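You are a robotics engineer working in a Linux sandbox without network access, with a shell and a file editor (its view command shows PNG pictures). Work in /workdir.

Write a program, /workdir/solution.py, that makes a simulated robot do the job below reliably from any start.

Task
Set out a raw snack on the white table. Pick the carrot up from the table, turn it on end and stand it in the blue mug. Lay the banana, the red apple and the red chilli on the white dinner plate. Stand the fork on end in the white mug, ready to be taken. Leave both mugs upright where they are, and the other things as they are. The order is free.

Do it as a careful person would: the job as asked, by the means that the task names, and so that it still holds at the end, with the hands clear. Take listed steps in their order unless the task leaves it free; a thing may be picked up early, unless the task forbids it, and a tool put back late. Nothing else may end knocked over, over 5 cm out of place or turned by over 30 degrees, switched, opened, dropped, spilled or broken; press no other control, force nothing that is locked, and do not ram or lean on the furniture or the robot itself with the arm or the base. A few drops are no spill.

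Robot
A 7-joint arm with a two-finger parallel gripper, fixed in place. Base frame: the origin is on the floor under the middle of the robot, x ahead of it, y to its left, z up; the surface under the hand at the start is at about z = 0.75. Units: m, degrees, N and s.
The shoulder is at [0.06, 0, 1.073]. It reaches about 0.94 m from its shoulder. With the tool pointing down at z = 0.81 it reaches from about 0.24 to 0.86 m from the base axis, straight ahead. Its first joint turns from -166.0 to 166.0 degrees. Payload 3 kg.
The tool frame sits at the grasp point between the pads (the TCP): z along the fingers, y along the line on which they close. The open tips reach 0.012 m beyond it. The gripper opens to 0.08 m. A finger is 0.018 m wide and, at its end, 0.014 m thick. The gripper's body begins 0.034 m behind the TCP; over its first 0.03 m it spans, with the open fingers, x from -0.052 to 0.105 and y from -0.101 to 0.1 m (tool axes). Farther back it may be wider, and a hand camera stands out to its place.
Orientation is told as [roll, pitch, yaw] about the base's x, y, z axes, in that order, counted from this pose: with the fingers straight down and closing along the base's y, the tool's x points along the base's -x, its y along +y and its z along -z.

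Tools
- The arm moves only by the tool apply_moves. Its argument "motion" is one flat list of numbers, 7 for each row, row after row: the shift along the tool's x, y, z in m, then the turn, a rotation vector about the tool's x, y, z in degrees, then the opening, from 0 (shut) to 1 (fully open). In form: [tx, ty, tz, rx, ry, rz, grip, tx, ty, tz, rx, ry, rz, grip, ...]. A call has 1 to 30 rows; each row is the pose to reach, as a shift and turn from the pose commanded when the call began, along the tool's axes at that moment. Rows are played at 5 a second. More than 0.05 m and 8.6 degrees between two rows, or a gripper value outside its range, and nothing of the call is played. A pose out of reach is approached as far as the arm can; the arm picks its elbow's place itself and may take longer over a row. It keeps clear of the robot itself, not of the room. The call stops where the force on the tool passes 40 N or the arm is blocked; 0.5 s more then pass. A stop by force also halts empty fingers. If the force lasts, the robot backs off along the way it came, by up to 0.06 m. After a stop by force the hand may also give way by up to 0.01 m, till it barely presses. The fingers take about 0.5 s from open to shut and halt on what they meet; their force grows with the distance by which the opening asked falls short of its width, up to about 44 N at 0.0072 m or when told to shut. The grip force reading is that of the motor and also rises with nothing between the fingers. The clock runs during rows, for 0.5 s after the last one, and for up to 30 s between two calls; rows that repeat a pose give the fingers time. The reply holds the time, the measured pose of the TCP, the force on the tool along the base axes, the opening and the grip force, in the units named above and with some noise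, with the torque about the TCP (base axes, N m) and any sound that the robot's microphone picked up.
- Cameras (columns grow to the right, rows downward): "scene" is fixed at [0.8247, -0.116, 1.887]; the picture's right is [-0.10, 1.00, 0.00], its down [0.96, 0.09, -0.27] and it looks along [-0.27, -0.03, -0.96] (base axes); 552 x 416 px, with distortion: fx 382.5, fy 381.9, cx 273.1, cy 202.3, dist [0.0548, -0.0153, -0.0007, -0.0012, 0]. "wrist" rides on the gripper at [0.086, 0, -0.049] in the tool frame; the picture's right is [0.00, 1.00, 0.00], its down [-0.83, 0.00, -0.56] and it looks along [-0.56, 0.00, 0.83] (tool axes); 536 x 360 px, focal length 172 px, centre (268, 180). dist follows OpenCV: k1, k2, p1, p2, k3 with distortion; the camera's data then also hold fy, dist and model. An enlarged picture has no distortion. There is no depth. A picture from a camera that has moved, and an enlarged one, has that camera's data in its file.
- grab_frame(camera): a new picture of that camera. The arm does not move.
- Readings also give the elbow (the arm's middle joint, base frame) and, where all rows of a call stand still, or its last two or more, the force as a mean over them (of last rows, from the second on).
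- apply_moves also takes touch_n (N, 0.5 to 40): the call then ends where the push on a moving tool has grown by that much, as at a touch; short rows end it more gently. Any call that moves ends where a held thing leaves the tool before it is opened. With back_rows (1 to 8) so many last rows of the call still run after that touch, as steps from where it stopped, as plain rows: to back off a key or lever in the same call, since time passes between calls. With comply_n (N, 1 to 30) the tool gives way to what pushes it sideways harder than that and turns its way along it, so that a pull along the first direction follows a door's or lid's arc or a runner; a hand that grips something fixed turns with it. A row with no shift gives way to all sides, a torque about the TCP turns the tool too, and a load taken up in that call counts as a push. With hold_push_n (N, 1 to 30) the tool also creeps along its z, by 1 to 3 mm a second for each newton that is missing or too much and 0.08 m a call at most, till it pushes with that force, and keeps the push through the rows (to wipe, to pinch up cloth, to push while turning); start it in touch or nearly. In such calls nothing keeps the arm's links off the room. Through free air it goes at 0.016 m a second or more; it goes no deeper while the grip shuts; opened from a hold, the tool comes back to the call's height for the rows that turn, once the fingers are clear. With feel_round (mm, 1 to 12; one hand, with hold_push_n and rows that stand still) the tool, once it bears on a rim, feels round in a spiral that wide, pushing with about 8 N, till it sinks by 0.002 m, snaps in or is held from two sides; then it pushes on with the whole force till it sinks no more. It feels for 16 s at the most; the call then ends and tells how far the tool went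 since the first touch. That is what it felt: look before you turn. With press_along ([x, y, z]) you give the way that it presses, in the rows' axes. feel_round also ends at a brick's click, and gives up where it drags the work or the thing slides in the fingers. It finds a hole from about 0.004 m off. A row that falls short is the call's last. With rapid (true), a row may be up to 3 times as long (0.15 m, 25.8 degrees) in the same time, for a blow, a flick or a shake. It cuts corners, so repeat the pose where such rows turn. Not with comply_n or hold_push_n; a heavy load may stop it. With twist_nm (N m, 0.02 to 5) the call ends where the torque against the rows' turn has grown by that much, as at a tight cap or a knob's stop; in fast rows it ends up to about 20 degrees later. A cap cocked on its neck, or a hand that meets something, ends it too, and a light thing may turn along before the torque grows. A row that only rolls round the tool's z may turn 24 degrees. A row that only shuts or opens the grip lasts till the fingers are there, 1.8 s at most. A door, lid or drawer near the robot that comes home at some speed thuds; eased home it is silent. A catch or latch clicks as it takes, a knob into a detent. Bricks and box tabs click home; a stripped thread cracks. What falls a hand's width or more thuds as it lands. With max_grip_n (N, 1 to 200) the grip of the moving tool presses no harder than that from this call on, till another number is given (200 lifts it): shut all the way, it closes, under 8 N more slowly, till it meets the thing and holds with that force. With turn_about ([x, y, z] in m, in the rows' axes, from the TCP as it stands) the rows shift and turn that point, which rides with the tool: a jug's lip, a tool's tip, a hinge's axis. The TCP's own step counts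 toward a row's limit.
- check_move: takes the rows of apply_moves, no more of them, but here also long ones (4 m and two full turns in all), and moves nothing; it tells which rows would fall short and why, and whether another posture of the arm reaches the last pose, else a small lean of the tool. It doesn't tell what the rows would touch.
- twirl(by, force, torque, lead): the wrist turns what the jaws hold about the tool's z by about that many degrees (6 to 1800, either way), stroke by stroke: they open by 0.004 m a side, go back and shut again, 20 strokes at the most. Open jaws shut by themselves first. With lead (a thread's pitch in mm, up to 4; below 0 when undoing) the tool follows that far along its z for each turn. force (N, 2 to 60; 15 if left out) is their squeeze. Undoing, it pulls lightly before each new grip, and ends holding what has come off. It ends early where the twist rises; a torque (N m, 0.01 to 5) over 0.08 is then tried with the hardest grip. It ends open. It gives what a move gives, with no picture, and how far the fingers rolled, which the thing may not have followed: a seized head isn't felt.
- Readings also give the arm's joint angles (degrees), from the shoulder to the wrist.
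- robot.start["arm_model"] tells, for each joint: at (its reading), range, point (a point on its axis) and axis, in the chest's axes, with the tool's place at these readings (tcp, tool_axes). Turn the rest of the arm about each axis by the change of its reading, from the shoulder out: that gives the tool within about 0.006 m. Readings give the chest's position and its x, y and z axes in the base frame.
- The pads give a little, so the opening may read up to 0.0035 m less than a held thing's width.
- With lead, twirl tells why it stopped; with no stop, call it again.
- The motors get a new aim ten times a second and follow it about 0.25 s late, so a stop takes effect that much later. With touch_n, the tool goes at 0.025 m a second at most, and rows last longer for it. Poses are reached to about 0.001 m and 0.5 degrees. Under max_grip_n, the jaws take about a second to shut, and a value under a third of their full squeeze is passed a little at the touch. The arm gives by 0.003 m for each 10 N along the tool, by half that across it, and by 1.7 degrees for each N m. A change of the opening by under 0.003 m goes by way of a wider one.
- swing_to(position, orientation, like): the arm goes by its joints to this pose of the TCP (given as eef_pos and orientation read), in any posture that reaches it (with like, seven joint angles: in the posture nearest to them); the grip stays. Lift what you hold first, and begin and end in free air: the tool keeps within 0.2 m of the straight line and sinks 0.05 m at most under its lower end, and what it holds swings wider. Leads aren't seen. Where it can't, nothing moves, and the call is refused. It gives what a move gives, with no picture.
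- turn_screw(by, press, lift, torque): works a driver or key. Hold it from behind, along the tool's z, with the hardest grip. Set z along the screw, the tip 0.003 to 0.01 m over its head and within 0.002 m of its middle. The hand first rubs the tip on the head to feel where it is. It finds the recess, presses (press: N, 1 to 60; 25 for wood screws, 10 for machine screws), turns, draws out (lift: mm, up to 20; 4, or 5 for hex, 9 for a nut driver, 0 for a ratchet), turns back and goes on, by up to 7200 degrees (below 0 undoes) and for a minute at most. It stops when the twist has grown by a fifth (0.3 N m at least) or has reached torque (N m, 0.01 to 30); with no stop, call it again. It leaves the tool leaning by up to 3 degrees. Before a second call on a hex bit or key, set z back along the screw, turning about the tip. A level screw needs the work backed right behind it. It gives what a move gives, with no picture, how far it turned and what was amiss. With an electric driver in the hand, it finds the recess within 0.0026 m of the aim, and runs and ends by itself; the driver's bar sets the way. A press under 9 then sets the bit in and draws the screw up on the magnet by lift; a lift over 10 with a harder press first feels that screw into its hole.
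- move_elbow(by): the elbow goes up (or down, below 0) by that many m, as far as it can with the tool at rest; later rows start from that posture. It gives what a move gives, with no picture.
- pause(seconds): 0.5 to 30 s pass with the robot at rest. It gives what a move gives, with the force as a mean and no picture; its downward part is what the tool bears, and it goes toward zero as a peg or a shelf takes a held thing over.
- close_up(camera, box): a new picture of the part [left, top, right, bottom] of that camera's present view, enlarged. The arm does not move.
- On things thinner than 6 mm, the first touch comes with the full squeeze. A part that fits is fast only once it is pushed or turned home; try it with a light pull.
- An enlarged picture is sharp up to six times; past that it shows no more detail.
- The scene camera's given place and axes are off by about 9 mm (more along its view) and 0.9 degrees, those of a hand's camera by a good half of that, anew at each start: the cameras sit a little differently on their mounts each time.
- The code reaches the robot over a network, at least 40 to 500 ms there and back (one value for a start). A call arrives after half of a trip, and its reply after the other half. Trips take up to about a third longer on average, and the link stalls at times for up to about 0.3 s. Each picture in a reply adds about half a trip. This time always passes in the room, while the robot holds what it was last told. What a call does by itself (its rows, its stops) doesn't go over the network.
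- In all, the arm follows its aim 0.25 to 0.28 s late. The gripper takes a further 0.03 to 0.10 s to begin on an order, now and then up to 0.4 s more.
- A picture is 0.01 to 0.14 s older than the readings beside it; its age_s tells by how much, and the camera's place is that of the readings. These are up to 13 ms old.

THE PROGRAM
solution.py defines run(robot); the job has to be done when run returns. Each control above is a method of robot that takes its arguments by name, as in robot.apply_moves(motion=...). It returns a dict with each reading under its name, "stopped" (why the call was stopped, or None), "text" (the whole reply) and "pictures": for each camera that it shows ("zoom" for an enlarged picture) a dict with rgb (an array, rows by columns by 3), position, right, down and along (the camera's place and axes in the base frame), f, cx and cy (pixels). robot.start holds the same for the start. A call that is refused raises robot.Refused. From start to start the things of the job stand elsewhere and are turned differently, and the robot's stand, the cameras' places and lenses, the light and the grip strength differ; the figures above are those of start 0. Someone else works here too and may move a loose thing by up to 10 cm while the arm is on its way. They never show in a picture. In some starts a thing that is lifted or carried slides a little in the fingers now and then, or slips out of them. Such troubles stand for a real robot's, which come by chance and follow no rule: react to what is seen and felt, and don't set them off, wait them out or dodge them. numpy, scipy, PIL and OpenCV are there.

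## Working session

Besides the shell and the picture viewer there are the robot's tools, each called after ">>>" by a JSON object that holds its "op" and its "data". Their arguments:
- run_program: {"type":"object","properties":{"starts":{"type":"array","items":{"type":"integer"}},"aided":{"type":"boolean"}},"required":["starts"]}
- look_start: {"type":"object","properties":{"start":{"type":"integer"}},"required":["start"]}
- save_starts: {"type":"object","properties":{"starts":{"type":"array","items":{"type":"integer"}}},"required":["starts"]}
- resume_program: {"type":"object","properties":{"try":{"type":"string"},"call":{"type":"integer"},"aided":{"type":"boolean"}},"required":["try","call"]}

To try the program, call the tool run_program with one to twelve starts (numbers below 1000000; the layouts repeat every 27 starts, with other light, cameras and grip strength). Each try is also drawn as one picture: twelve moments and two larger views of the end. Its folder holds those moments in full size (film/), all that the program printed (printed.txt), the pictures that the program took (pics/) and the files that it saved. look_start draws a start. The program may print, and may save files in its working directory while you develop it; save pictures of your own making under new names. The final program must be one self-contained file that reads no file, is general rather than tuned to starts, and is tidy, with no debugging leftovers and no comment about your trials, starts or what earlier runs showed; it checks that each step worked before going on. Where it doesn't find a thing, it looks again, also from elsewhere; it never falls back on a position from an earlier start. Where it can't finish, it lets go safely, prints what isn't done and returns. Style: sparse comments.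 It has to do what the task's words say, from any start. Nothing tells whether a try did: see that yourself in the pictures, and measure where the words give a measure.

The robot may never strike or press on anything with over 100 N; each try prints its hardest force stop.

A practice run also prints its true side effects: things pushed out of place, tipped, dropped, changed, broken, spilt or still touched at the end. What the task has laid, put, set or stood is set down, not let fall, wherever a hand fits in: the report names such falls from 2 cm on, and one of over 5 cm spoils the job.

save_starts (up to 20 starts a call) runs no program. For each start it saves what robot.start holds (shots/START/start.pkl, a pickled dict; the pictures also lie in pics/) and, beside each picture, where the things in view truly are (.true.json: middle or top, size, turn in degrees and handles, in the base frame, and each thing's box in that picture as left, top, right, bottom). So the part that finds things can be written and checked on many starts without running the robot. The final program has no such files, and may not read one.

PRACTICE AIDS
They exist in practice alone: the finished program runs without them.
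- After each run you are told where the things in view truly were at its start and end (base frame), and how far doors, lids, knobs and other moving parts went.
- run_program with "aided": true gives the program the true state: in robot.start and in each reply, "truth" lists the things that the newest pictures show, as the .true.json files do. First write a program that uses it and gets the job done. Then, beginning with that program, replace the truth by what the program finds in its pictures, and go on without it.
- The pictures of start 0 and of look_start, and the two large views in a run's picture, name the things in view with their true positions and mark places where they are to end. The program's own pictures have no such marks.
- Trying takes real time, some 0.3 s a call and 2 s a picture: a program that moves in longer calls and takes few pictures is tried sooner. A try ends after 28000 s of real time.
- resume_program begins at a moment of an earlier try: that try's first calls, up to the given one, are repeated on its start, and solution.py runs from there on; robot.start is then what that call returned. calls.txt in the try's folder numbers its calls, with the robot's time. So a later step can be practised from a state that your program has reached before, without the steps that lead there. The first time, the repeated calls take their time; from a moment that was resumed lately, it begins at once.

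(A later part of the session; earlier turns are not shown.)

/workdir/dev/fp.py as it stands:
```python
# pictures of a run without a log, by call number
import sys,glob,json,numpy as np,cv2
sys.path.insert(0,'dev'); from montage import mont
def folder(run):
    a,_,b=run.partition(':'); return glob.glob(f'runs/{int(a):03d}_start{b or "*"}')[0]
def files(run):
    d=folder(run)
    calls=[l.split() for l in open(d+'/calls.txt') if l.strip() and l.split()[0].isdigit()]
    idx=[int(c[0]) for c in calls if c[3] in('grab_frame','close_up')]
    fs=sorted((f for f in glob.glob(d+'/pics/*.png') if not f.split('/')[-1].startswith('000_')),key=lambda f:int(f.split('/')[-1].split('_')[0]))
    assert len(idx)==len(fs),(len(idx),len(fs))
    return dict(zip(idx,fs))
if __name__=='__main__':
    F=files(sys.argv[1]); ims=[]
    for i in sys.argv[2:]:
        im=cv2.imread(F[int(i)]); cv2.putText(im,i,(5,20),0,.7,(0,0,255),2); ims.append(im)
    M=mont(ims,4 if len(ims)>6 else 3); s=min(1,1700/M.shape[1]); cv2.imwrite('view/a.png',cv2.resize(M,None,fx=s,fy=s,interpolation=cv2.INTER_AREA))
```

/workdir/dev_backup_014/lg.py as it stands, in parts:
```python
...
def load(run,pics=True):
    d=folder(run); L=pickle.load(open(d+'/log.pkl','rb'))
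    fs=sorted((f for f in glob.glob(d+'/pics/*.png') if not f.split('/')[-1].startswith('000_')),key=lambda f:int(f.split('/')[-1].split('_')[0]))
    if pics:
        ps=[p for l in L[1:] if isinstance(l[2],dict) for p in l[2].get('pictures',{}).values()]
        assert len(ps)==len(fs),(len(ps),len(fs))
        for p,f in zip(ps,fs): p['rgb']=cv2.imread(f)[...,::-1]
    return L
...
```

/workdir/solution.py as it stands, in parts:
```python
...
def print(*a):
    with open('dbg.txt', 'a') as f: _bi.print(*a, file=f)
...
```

View /workdir/runs/015_start100/film.png

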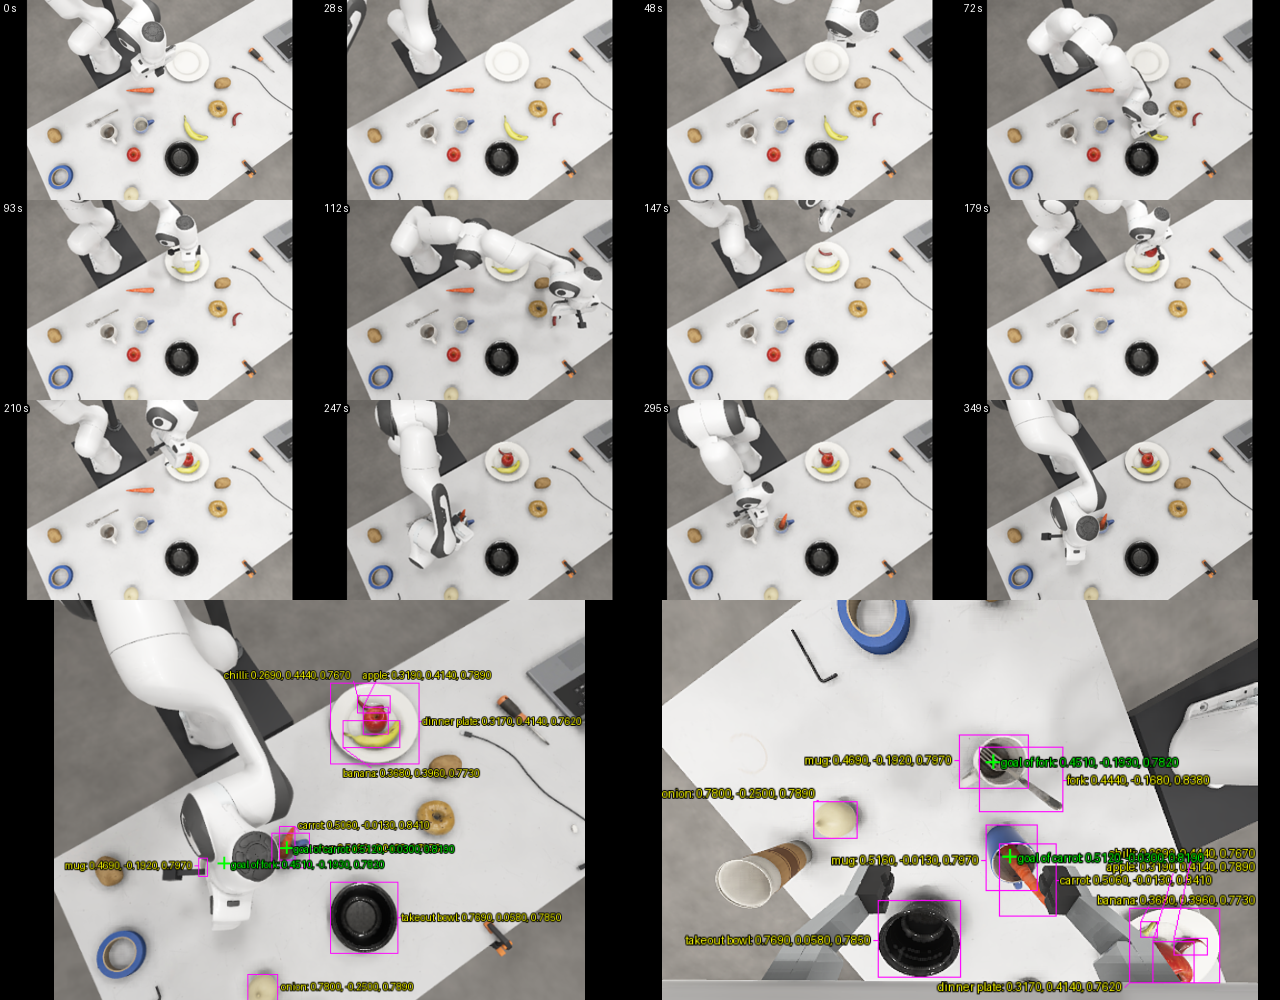

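```bash
cd /workdir && cat > dev/probe.py <<'EOF'
def run(robot):
    print(robot.start["text"][:520])
EOF
cp dev/probe.py solution.py; sed -n 120,200p runs/015_start104/calls.txt | awk '{printf "%s:%s:%s  ", $1,$2,substr($4,1,5)}'; echo; sed -n 200,260p runs/015_start104/calls.txt | awk '{printf "%s:%s:%s  ", $1,$2,substr($4,1,5)}'; python3 dev/lg.py calls 16:100 126 136
```

```text
120:221.7:apply  121:225.7:apply  122:226.8:apply  123:229.0:apply  124:229.9:apply  125:231.4:apply  126:233.2:swing  127:233.4:close  128:234.9:apply  129:235.1:close  130:236.8:apply  131:237.0:close  132:241.7:swing  133:241.9:close  134:243.6:apply  135:243.8:close  136:246.1:apply  137:246.3:close  138:251.0:swing  139:251.2:close  140:252.7:apply  141:252.9:close  142:254.4:apply  143:254.6:close  144:261.0:swing  145:262.3:apply  146:262.5:grab_  147:264.8:apply  148:270.1:apply  149:270.3:grab_  150:272.1:apply  151:274.2:apply  152:278.9:apply  153:282.6:apply  154:286.9:apply  155:290.4:apply  156:291.4:apply  157:294.1:apply  158:295.2:apply  159:296.7:apply  160:298.5:swing  161:298.6:close  162:300.2:apply  163:300.4:close  164:302.1:apply  165:302.3:close  166:306.6:swing  167:306.8:close  168:308.4:apply  169:308.5:close  170:310.1:apply  171:310.3:close  172:319.7:swing  173:321.0:apply  174:321.1:grab_  175:322.4:apply  176:327.1:apply  177:328.2:apply  178:330.6:apply  179:331.7:apply  180:333.3:apply  181:335.1:swing  182:335.2:close  183:336.9:apply  184:337.1:close  185:338.8:apply  186:339.0:close  187:343.0:swing  188:343.2:close  189:344.7:apply  190:344.9:close  191:346.5:apply  192:346.6:close  193:351.8:swing  194:353.0:apply  195:353.2:grab_  196:354.6:apply  197:359.9:apply  198:360.1:grab_  199:361.3:apply  200:363.8:apply  
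200:363.8:apply  201:364.9:apply  202:366.0:apply  203:367.2:apply  204:368.8:apply  205:370.3:swing  206:370.5:close  207:372.0:apply  208:372.2:close  209:373.8:apply  210:373.9:close  211:377.9:swing  212:378.1:close  213:379.8:apply  214:380.0:close  215:381.6:apply  216:381.7:close  217:387.0:swing  218:388.4:apply  219:388.6:grab_  220:389.8:apply  221:395.1:apply  222:395.3:grab_  223:396.5:apply  224:398.6:apply  225:399.7:apply  226:400.7:apply  227:402.0:apply  228:403.6:apply  229:405.0:swing  230:405.1:close  231:406.7:apply  232:406.9:close  233:408.4:apply  234:408.7:close  235:412.7:swing  236:412.9:close  237:414.4:apply  238:414.6:close  239:416.1:apply  240:416.3:close  241:422.2:swing  242:423.5:apply  243:423.6:grab_  244:424.9:apply  245:430.2:apply  246:430.3:grab_  247:431.6:apply  248:433.6:apply  249:438.4:apply  250:438.5:grab_  251:441.4:apply  252:445.7:apply  253:449.9:apply  254:450.9:apply  255:453.2:apply  256:454.4:apply  257:456.4:apply  258:459.0:swing  259:459.1:close  260:460.7:apply  126 close /scan 0       
127 swing /pick/swing 0 234.7 [0.3067, 0.0515, 0.9451] 0.0799 0.1 [0.2, -0.7, 0.4] [0.0, 0.01, 0.02] 
128 apply /pick/glide 3 235.9 [0.3087, 0.0536, 0.8785] 0.0799 0.0 [-0.5, -0.1, -0.1] [0.0, -0.01, 0.02] 
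129 grab_ /pick/drift 0       
130 apply /pick/grip 1 237.2 [0.3088, 0.0536, 0.8782] 0.0411 0.0 [0.1, -0.6, 1.4] [0.02, -0.02, -0.02] 
131 apply /pick 13 242.4 [0.3075, 0.0504, 0.7684] 0.0411 0.0 [0.5, -0.1, 0.0] [0.03, 0.01, 0.02] 
132 apply /pick/line 2 243.3 [0.3064, 0.0523, 0.7682] 0.0411 0.1 [-0.3, 0.2, -0.1] [0.0, 0.05, -0.01] 
133 grab_ /pick 0       
134 apply /pick/grip 1 244.6 [0.3065, 0.0522, 0.7681] 0.0196 33.8 [0.2, -1.2, -0.6] [-0.01, 0.0, 0.01] 
135 apply /pick/line 7 246.7 [0.3087, 0.0494, 0.8766] 0.0196 33.4 [-1.2, 0.2, -0.4] [0.0, 0.03, 0.0] 
136 apply /carry/look_ahead/glide 20 251.9 [0.5712, -0.0078, 0.9499] 0.0196 33.2 [0.0, 0.6, -1.2] [0.0, -0.03, -0.02] 
```

>>> {"op": "resume_program", "data": {"try": "015_start100", "call": 134}}

```text
start 100: the program ran to its end; ended at 228 s after 0 calls; force stops 0; side effects: carrot is still touched; picture: runs/017_start100/film.png
truly, at the start (base frame, m): carrot middle [0.321, 0.072, 0.766], turned 57.0 degrees; mug middle [0.516, -0.013, 0.797], turned 77.0 degrees; banana middle [0.695, 0.192, 0.766]; dinner plate middle [0.317, 0.414, 0.762], turned -80.0 degrees; apple middle [0.62, -0.142, 0.783], turned -62.0 degrees; chilli middle [0.763, 0.439, 0.759], turned -71.0 degrees; fork middle [0.349, -0.189, 0.761], turned -92.0 degrees; mug middle [0.469, -0.192, 0.797], turned 3.0 degrees
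truly, at the end (base frame, m): carrot middle [0.321, 0.072, 0.766], turned 57.0 degrees; mug middle [0.516, -0.013, 0.797], turned 77.0 degrees; banana middle [0.369, 0.396, 0.773]; dinner plate middle [0.317, 0.414, 0.762], turned -80.0 degrees; apple middle [0.319, 0.415, 0.789], turned 27.0 degrees; chilli middle [0.27, 0.445, 0.767], turned 32.0 degrees; fork middle [0.349, -0.189, 0.761], turned -92.0 degrees; mug middle [0.469, -0.192, 0.797], turned 3.0 degrees
truly, parts that move: clamp jaw slides from -27 (shut) to 30 (open) mm: -0.8 at the start, -0.8 to -0.8 on the way, -0.8 at the end; clamp release lever turns from 0 (shut) to 20 (open) degrees: -0 at the start, -0 to -0 on the way, -0 at the end
time: 228.3
eef_pos: [0.3061, 0.0515, 0.7674]
orientation: [5.0, 14.0, -122.7]
force: [0.6, 0.3, 0.3]
mean force: [-0.13, -0.22, 0.15]
ft_torque: [0.03, 0.01, 0.02]
grip_width: 0.0194
grasp_force: 33.0
joint angles: [95.2, 26.4, -60.1, 168.5, 128.4, 28.2, 35.3]
elbow: [0.1165, 0.1831, 1.3402]
joints allow a turn about the tool's z of: [150.0, -270.0]
chest position: [-0.0002, 0.0, 1.0731]
chest axes: [[1.0, 0.0, 0.0], [0.0, 1.0, 0.0], [0.0, 0.0, 1.0]]
```

>>> {"op": "resume_program", "data": {"try": "015_start104", "call": 176}}

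```text
start 104: the program ran to its end; ended at 319 s after 0 calls; force stops 0; side effects: carrot is still touched; picture: runs/018_start104/film.png
truly, at the start (base frame, m): carrot middle [0.236, -0.237, 0.766], turned 4.0 degrees; mug middle [0.441, -0.511, 0.797], turned 127.0 degrees; banana middle [0.542, -0.695, 0.766]; dinner plate middle [0.704, -0.293, 0.762], turned -95.0 degrees; apple middle [0.037, -0.621, 0.783], turned -139.0 degrees; chilli middle [0.65, -0.652, 0.759], turned 100.0 degrees; fork middle [0.289, -0.308, 0.761], turned 176.0 degrees; mug middle [0.162, -0.483, 0.797], turned -35.0 degrees
truly, at the end (base frame, m): carrot middle [0.375, -0.422, 0.766], turned -160.0 degrees; mug middle [0.441, -0.511, 0.797], turned 127.0 degrees; banana middle [0.687, -0.343, 0.773]; dinner plate middle [0.704, -0.293, 0.762], turned -95.0 degrees; apple middle [0.711, -0.287, 0.789], turned -29.0 degrees; chilli middle [0.675, -0.245, 0.768], turned -10.0 degrees; fork middle [0.289, -0.308, 0.761], turned 176.0 degrees; mug middle [0.162, -0.483, 0.797], turned -35.0 degrees; takeout bowl middle [0.408, -0.769, 0.785], turned -90.0 degrees
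time: 318.6
eef_pos: [0.3538, -0.3935, 0.7848]
orientation: [-5.1, -0.1, 16.6]
force: [1.0, 0.4, 0.6]
ft_torque: [-0.03, -0.01, 0.0]
grip_width: 0.04
grasp_force: 0.0
joint angles: [-51.5, 23.4, -1.9, 140.6, -4.7, 11.2, -65.2]
elbow: [0.1834, -0.1633, 1.3291]
joints allow a turn about the tool's z of: [230.0, -190.0]
chest position: [0.0, -0.0001, 1.0731]
chest axes: [[1.0, 0.0, 0.0], [0.0, 1.0, 0.0], [0.0, 0.0, 1.0]]
stopped in row 11: the force on the tool changed by as much as was asked; the commanded pose now l
```

>>> {"op": "resume_program", "data": {"try": "015_start100", "call": 203}}

```text
start 100: the program ran to its end; ended at 347 s after 0 calls; force stops 0; side effects: none; picture: runs/019_start100/film.png
truly, at the start (base frame, m): carrot middle [0.321, 0.072, 0.766], turned 57.0 degrees; mug middle [0.516, -0.013, 0.797], turned 77.0 degrees; banana middle [0.695, 0.192, 0.766]; dinner plate middle [0.317, 0.414, 0.762], turned -80.0 degrees; apple middle [0.62, -0.142, 0.783], turned -62.0 degrees; chilli middle [0.763, 0.439, 0.759], turned -71.0 degrees; fork middle [0.349, -0.189, 0.761], turned -92.0 degrees; mug middle [0.469, -0.192, 0.797], turned 3.0 degrees
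truly, at the end (base frame, m): carrot middle [0.506, -0.013, 0.841], turned -68.0 degrees; mug middle [0.516, -0.013, 0.797], turned 77.0 degrees; banana middle [0.369, 0.396, 0.773]; dinner plate middle [0.317, 0.414, 0.762], turned -80.0 degrees; apple middle [0.319, 0.415, 0.789], turned 27.0 degrees; chilli middle [0.27, 0.445, 0.767], turned 32.0 degrees; fork middle [0.444, -0.167, 0.838], turned -76.0 degrees; mug middle [0.469, -0.192, 0.797], turned 3.0 degrees; onion middle [0.78, -0.25, 0.789], turned 10.0 degrees; takeout bowl middle [0.769, 0.058, 0.785], turned 0.0 degrees
time: 346.6
eef_pos: [0.5348, -0.1705, 1.0634]
orientation: [0.1, 23.0, 60.0]
force: [0.6, 0.3, 0.3]
ft_torque: [-0.02, -0.04, 0.02]
grip_width: 0.0799
grasp_force: 0.0
joint angles: [-6.1, -3.0, -6.3, 123.2, -23.8, 68.9, -61.8]
elbow: [0.1259, -0.017, 1.3932]
joints allow a turn about the tool's z of: [180.0, -140.0]
chest position: [-0.0002, 0.0, 1.0731]
chest axes: [[1.0, 0.0, 0.0], [0.0, 1.0, 0.0], [0.0, 0.0, 1.0]]
```

```bash
cd /workdir && python3 dev/fp.py 15:104 139 146 149 167 174 188 195 198 212 219 222 243
```

```text
(no output)
```

View /workdir/view/a.png

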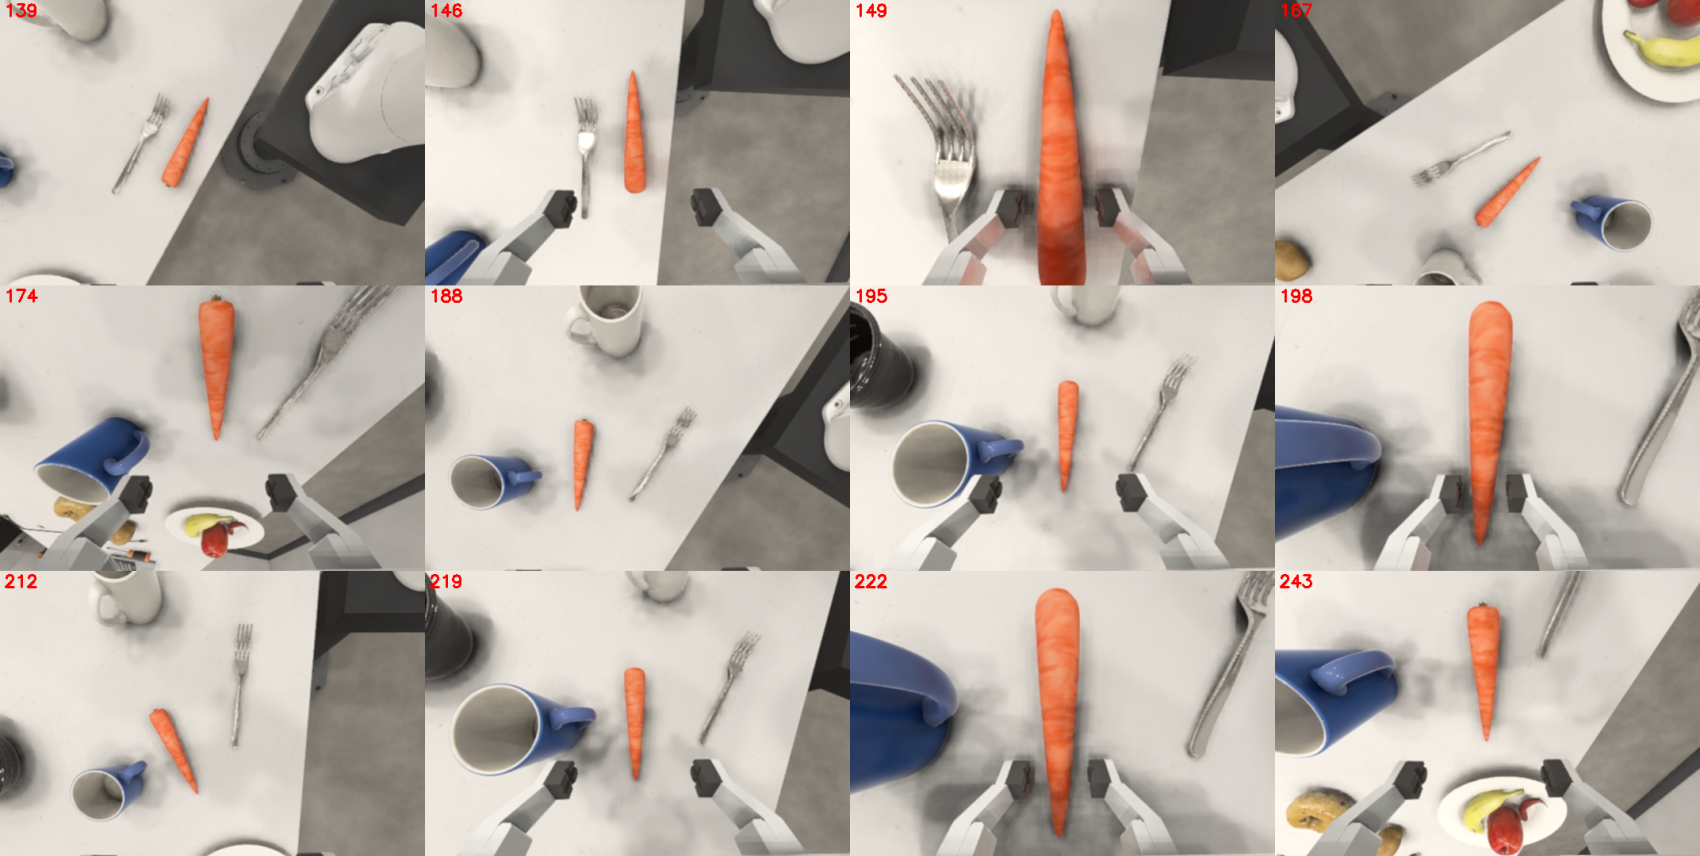

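```bash
cd /workdir && python3 - <<'EOF'
import sys,json,numpy as np; sys.path.insert(0,'dev')
import fp
for run in ('15:100','15:104'):
    F=fp.files(run); d=fp.folder(run)
    C=[(int(l.split()[0]),float(l.split()[1]),l.split()[3]) for l in open(d+'/calls.txt') if l.split() and l.split()[0].isdigit()]
    T={c[0]:c for c in C}
    J={i:json.load(open(f[:-4]+'.json')) for i,f in F.items()}
    out=[]
    for i in J:
        if i-2 in J and T[i][2]=='close_up' and T[i-1][2]=='apply_moves' and T[i-2][2]=='close_up':
            s=np.linalg.norm(np.array(J[i]['position'])-J[i-2]['position']); dt=T[i-1][1]-T[i-2][1]
            if abs(s-0.104)>0.005 or dt>1.95: out.append((i-1,round(s,3),round(dt,1)))
    print(run,out)
print(J[i].keys())
EOF
python3 - <<'EOF'
import sys,glob,numpy as np; sys.path.insert(0,'/workdir/dev')
import os; os.chdir('/workdir')
import lg
# durations per kind of call in logged runs, and the greatest forces read
from collections import defaultdict
D=defaultdict(list); Fm=[]
for d in sorted(glob.glob('runs/01[1-46]_start*')):
    run=f"{int(d[5:8])}:{d.split('start')[1]}"; L=lg.load(run,False)
    for i,(n,kw,r,tag) in enumerate(L):
        if isinstance(r,dict) and 'force' in r: Fm.append((round(float(np.linalg.norm(r['force'])),1),run,i,tag,(r.get('stopped') or '')[:60]))
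for x in sorted(Fm,reverse=True)[:14]: print(x)
EOF
```

```text
15:100 [(15, np.float64(0.104), 2.2), (33, np.float64(0.102), 2.2)]
15:104 [(19, np.float64(0.102), 2.4), (21, np.float64(0.102), 2.4), (31, np.float64(0.102), 2.4), (44, np.float64(0.101), 2.4), (100, np.float64(0.103), 2.3), (102, np.float64(0.106), 2.3), (136, np.float64(0.101), 2.3), (301, np.float64(0.102), 2.4), (303, np.float64(0.102), 2.4), (309, np.float64(0.101), 2.3)]
dict_keys(['position', 'right', 'down', 'along', 'f', 'cx', 'cy', 'age_s'])
(3.8, '12:16', 77, '/lay/lower/line', 'stopped in row 14: the held thing left the tool; the command')
(3.3, '12:26', 43, '/pick/grip', '')
(3.2, '14:37', 98, '/carry/look_ahead/glide', '')
(2.9, '12:22', 76, '/pick/grip', '')
(2.9, '12:16', 129, '/carry/goal_stays/glide', '')
(2.7, '16:100', 104, '/lay/lower/line', 'stopped in row 17: the force on the tool changed by as much ')
(2.7, '14:39', 97, '/pick/line', '')
(2.7, '14:28', 118, '/carry/look_ahead/glide', '')
(2.7, '11:7', 41, '/pick/grip', '')
(2.6, '16:108', 99, '/carry/look_ahead/glide', '')
(2.6, '14:29', 99, '/carry/look_ahead/glide', '')
(2.6, '14:29', 97, '/pick/grip', '')
(2.6, '12:18', 103, '/carry/goal_stays/glide', '')
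(2.6, '11:8', 102, '/lay/lower/line', '')
```

```bash
cd /workdir && python3 - <<'EOF'
import sys,glob,re,numpy as np; sys.path.insert(0,'dev')
import lg, os
from collections import Counter
K=Counter(); ex={}
for d in sorted(glob.glob('runs/0*_start*')):
    if not os.path.exists(d+'/log.pkl') or int(d[5:8])<6: continue
    run=f"{int(d[5:8])}:{d.split('start')[1]}"
    try: L=lg.load(run,False)
    except Exception as e: continue
    for i,l in enumerate(L):
        if len(l)<4: break
        n,kw,r,tag=l
        if isinstance(r,dict) and r.get('stopped'):
            k=(re.sub(r'[\d.]+','#',r['stopped'])[:110],tag.split('/')[-2:][0]+'/'+tag.split('/')[-1]); K[k]+=1; ex.setdefault(k,[]).append((run,i))
for k,v in K.most_common(): print(v,k,ex[k][:4])
EOF
python3 - <<'EOF'
import sys,os; os.chdir('/workdir'); sys.path.insert(0,'dev')
import lg
def calls(d): return [(int(l.split()[0]),float(l.split()[1]),l.split()[3]) for l in open(d+'/calls.txt') if l.split() and l.split()[0].isdigit()]
A,B=calls('runs/015_start100'),calls('runs/016_start100'); L=lg.load('16:100',False)
print(' '.join(f"{a1[0]}{L[a1[0]][3][-12:]}:{a1[1]-a0[1]:.1f}/{b1[1]-b0[1]:.1f}" for (a0,a1),(b0,b1) in zip(zip(A,A[1:]),zip(B,B[1:])) if 'scan' not in L[a1[0]][3] and a1[2]=='apply_moves'))
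EOF
```

```text
130 ('stopped in row #: the force on the tool changed by as much as was asked; the commanded pose now lies on the ro', 'lower/line') [('9:1', 107), ('9:1', 142), ('9:1', 178), ('9:15', 104)]
6 ('stopped in row #: the force on the tool changed by as much as was asked; the commanded pose now lies on the ro', '/pick') [('12:17', 101), ('12:17', 388), ('12:18', 133), ('14:29', 129)]
5 ('stopped in row #: the held thing left the tool; the commanded pose is now the measured one', 'pick/line') [('10:11', 73), ('10:11', 142), ('14:50', 160), ('16:104', 133)]
2 ('stopped in row #: the held thing left the tool; the commanded pose is now the measured one', 'goal_stays/glide') [('9:3', 169), ('9:9', 170)]
1 ('stopped in row #: the arm was blocked (forearm on something outside); the commanded pose is now the measured o', '/pick') [('10:11', 94)]
1 ('stopped in row #: the held thing left the tool; the commanded pose is now the measured one', 'lower/line') [('12:16', 77)]
1 ('stopped in row #: the held thing left the tool; the commanded pose is now the measured one', 'carry/glide') [('14:29', 196)]
38/pick/glide:1.2/1.2 40/pick/grip:1.1/1.1 41/pick:5.2/5.2 43/pick/grip:1.7/2.0 44/pick/line:2.0/2.5 45_ahead/glide:3.5/3.7 47y/lower/line:4.4/4.4 48y/lower/line:3.4/3.6 49release/grip:1.1/1.0 50release/line:2.2/2.2 51release/grip:0.9/1.0 66/pick/glide:1.1/1.2 68/pick/grip:1.8/1.7 69/pick:5.2/5.2 71/pick/grip:2.1/2.1 72/pick/line:2.7/2.0 73_ahead/glide:5.3/4.7 75y/lower/line:4.4/4.5 76y/lower/line:4.0/3.4 77release/grip:1.0/0.8 78release/line:2.4/2.4 79release/grip:1.0/1.2 94/pick/glide:1.2/1.2 96/pick/grip:0.9/0.9 97/pick:5.2/5.2 98/pick/grip:1.5/1.5 99/pick/line:2.0/2.0 100_ahead/glide:3.3/3.4 101_ahead/glide:3.0/3.0 103y/lower/line:4.5/4.5 104y/lower/line:3.9/4.0 105release/grip:1.0/0.8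 106release/line:2.2/2.2 107release/grip:0.8/0.8 128/pick/glide:1.2/1.2 130/pick/grip:1.1/1.2 131/pick:5.2/5.2 132/pick/line:1.0/0.9 134/pick/grip:1.7/1.2 135/pick/line:2.0/2.1 136_ahead/glide:4.9/5.2 137_ahead/glide:4.6/4.8 139/carry/glide:3.0/3.0 140d/lower/line:4.2/4.1 141d/lower/line:4.3/4.0 142release/grip:1.0/1.0 143release/line:2.0/2.0 144release/grip:1.2/1.0 165/pick/glide:1.6/1.6 167/pick/grip:1.4/1.3 168/pick:5.3/5.2 170/pick/grip:1.2/1.3 171/pick/line:2.0/2.0 172_ahead/glide:5.2/5.4 174/carry/glide:2.2/2.3 175d/lower/line:4.2/4.2 176d/lower/line:4.2/4.1 177release/grip:1.0/0.9 178release/line:1.1/1.2 179release/grip:1.2/1.2
```

>>> {"op": "resume_program", "data": {"try": "015_start108", "call": 215}}

```text
start 108: the program ran to its end; ended at 400 s after 0 calls; force stops 0; side effects: tray of cutlery fork1 is still touched; picture: runs/020_start108/film.png
truly, at the start (base frame, m): carrot middle [0.397, -0.149, 0.766], turned -167.0 degrees; mug middle [0.549, -0.046, 0.797], turned -164.0 degrees; banana middle [0.745, 0.042, 0.766]; dinner plate middle [0.45, 0.16, 0.762], turned 0.0 degrees; apple middle [0.639, -0.445, 0.783], turned 43.0 degrees; chilli middle [0.906, 0.099, 0.759], turned -60.0 degrees; fork middle [0.376, -0.214, 0.761], turned -4.0 degrees; mug middle [0.596, -0.279, 0.797], turned 163.0 degrees
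truly, at the end (base frame, m): carrot middle [0.555, -0.028, 0.84], turned -56.0 degrees; mug middle [0.549, -0.046, 0.797], turned -164.0 degrees; banana middle [0.491, 0.135, 0.773]; dinner plate middle [0.45, 0.16, 0.762], turned 0.0 degrees; apple middle [0.439, 0.16, 0.789], turned 47.0 degrees; chilli middle [0.402, 0.158, 0.765], turned -102.0 degrees; fork middle [0.358, -0.224, 0.761], turned -9.0 degrees; mug middle [0.596, -0.279, 0.797], turned 163.0 degrees; potato middle [0.35, -0.599, 0.774], turned 0.0 degrees
truly, parts that move: clamp release lever turns from 0 (shut) to 20 (open) degrees: -0 at the start, -0 to -0 on the way, -0 at the end
time: 400.3
eef_pos: [0.3619, -0.2384, 0.7748]
orientation: [-0.2, 14.0, 173.2]
force: [0.2, -0.3, 0.4]
mean force: [0.01, 0.29, 0.37]
ft_torque: [-0.01, 0.01, 0.02]
grip_width: 0.0
grasp_force: 31.8
joint angles: [-110.0, 36.4, 48.9, 149.6, -99.1, 14.3, -143.5]
elbow: [0.0371, -0.2397, 1.297]
joints allow a turn about the tool's z of: [270.0, -150.0]
chest position: [-0.0001, 0.0001, 1.0732]
chest axes: [[1.0, 0.0, 0.0], [0.0, 1.0, 0.0], [0.0, 0.0, 1.0]]
```

```bash
cd /workdir && grep -h "pick ('fork'" runs/01[46]_start*/dbg.txt | awk '{print $7}' | tr '\n' ' '; python3 dev/lg.py calls 14:29 194 200; grep -n "fork" runs/014_start29/dbg.txt | cut -c1-200;  python3 dev/lg.py truth 14:29 fork 160 205 209 215 221
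```

```text
0.0074, 0.0077, 0.007, 0.0218, 0.0073, 0.007, 0.0073, 0.0061, 0.007, 0.0071, 0.0216, 0.0069, 0.007, 0.0073, 0.0087, 0.0227, 0.0067, 0.0068, 0.0076, 194 apply /pick/grip 1 359.9 [0.3336, -0.1597, 0.7653] 0.0218 21.8 [0.5, -0.4, 0.7] [0.02, 0.04, -0.01] 
195 apply /pick/line 7 361.9 [0.3345, -0.1598, 0.8761] 0.0218 21.8 [0.1, -0.1, -0.6] [0.01, 0.02, 0.03] 
196 apply /carry/glide 11 365.4 [0.513, -0.1171, 0.8763] 0.0001 17.1 [0.5, -0.8, -0.2] [-0.01, 0.01, 0.01] stopped in row 11: the held thing left the tool; t
197 apply /let_go/release/grip 1 366.5 [0.513, -0.1171, 0.8762] 0.0156 0.1 [0.4, 0.7, 0.1] [0.02, -0.01, -0.02] 
198 apply /let_go/release/line 2 367.5 [0.513, -0.1173, 0.8879] 0.0156 0.0 [1.0, 0.3, -0.5] [-0.02, 0.03, 0.01] 
199 apply /let_go/release/grip 1 368.7 [0.513, -0.1173, 0.888] 0.0793 0.0 [0.0, -0.6, 0.9] [-0.01, -0.01, 0.02] 
200 apply /scan/glide 5 370.8 [0.512, -0.1171, 1.024] 0.0793 0.0 [-1.1, -0.1, -0.7] [0.02, 0.0, 0.0] 
38:[187] t=344 cpu=2.7 study ('fork', [0.34, -0.156, 0.758], ['blue mug'], ['carrot'])
39:[187] t=344 cpu=2.3 plan ('fork', 'ASIDE', 'g', 1.6, [0.334, -0.16, 0.765], 'tilt', 14, 180014, 'open', 0.04, 'end', 1.9, [0.512, -0.117, 0.765], 14, [-17, 7, 4, 142, -27, 33, -66])
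40:[190] t=352 cpu=0.2 drift ('fork', True)
41:[195] t=362 cpu=0.7 pick ('fork', 'w', 0.0218, 0.018)
44:fork: it slipped out of the fingers
46:[212] t=384 cpu=4.9 study ('fork', [0.497, -0.123, 0.758], ['blue mug'], ['carrot'])
47:[212] t=384 cpu=1.4 plan ('fork', '', 'g', 1.0, [0.478, -0.168, 0.766], 'tilt', 21, 21, 'open', 0.029, 'end', 4.0, [0.562, 0.107, 0.866], 64, [-5, 29, 1, 99, 37, 104, -147])
48:[215] t=398 cpu=0.2 drift ('fork', True)
49:[220] t=408 cpu=0.5 pick ('fork', 'w', 0.0073, 0.007)
51:[236] t=440 cpu=2.2 study ('white mug', [0.575, 0.094, 0.845], ['blue mug', 'white mug'], ['fork'])
52:[242] t=449 cpu=2.5 study ('plate', [0.449, 0.46, 0.775], ['blue mug', 'white mug'], ['fork'])
53:[248] t=456 cpu=3.2 study ('blue mug', [0.631, 0.242, 0.845], ['blue mug', 'white mug'], ['fork'])
54:[254] t=464 cpu=2.7 study ('white mug', [0.575, 0.094, 0.845], ['blue mug', 'white mug'], ['fork'])
160 {'name': 'fork', 'centre': [0.305, -0.177, 0.761], 'size': [0.195, 0.025, 0.022], 'yaw': 33.0, 'tilt': 0, 'foot_top_z': [0.75, 0.772], 'handles': [[0.282, -0.192, 0.757]]}
205 {'name': 'fork', 'centre': [0.482, -0.158, 0.761], 'size': [0.195, 0.025, 0.022], 'yaw': 68.0, 'tilt': 0, 'foot_top_z': [0.75, 0.772], 'handles': [[0.471, -0.183, 0.757]]}
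209 {'name': 'fork', 'centre': [0.482, -0.158, 0.761], 'size': [0.195, 0.025, 0.022], 'yaw': 68.0, 'tilt': 0, 'foot_top_z': [0.75, 0.772], 'handles': [[0.471, -0.183, 0.757]]}
215 {'name': 'fork', 'centre': [0.482, -0.158, 0.761], 'size': [0.195, 0.025, 0.022], 'yaw': 68.0, 'tilt': 0, 'foot_top_z': [0.75, 0.772], 'handles': [[0.471, -0.183, 0.757]]}
221 {'name': 'fork', 'centre': [0.528, -0.083, 0.922], 'size': [0.195, 0.025, 0.022], 'yaw': 180.0, 'tilt': 44, 'foot_top_z': [0.884, 0.96], 'handles': [[0.555, -0.081, 0.926]]}
```

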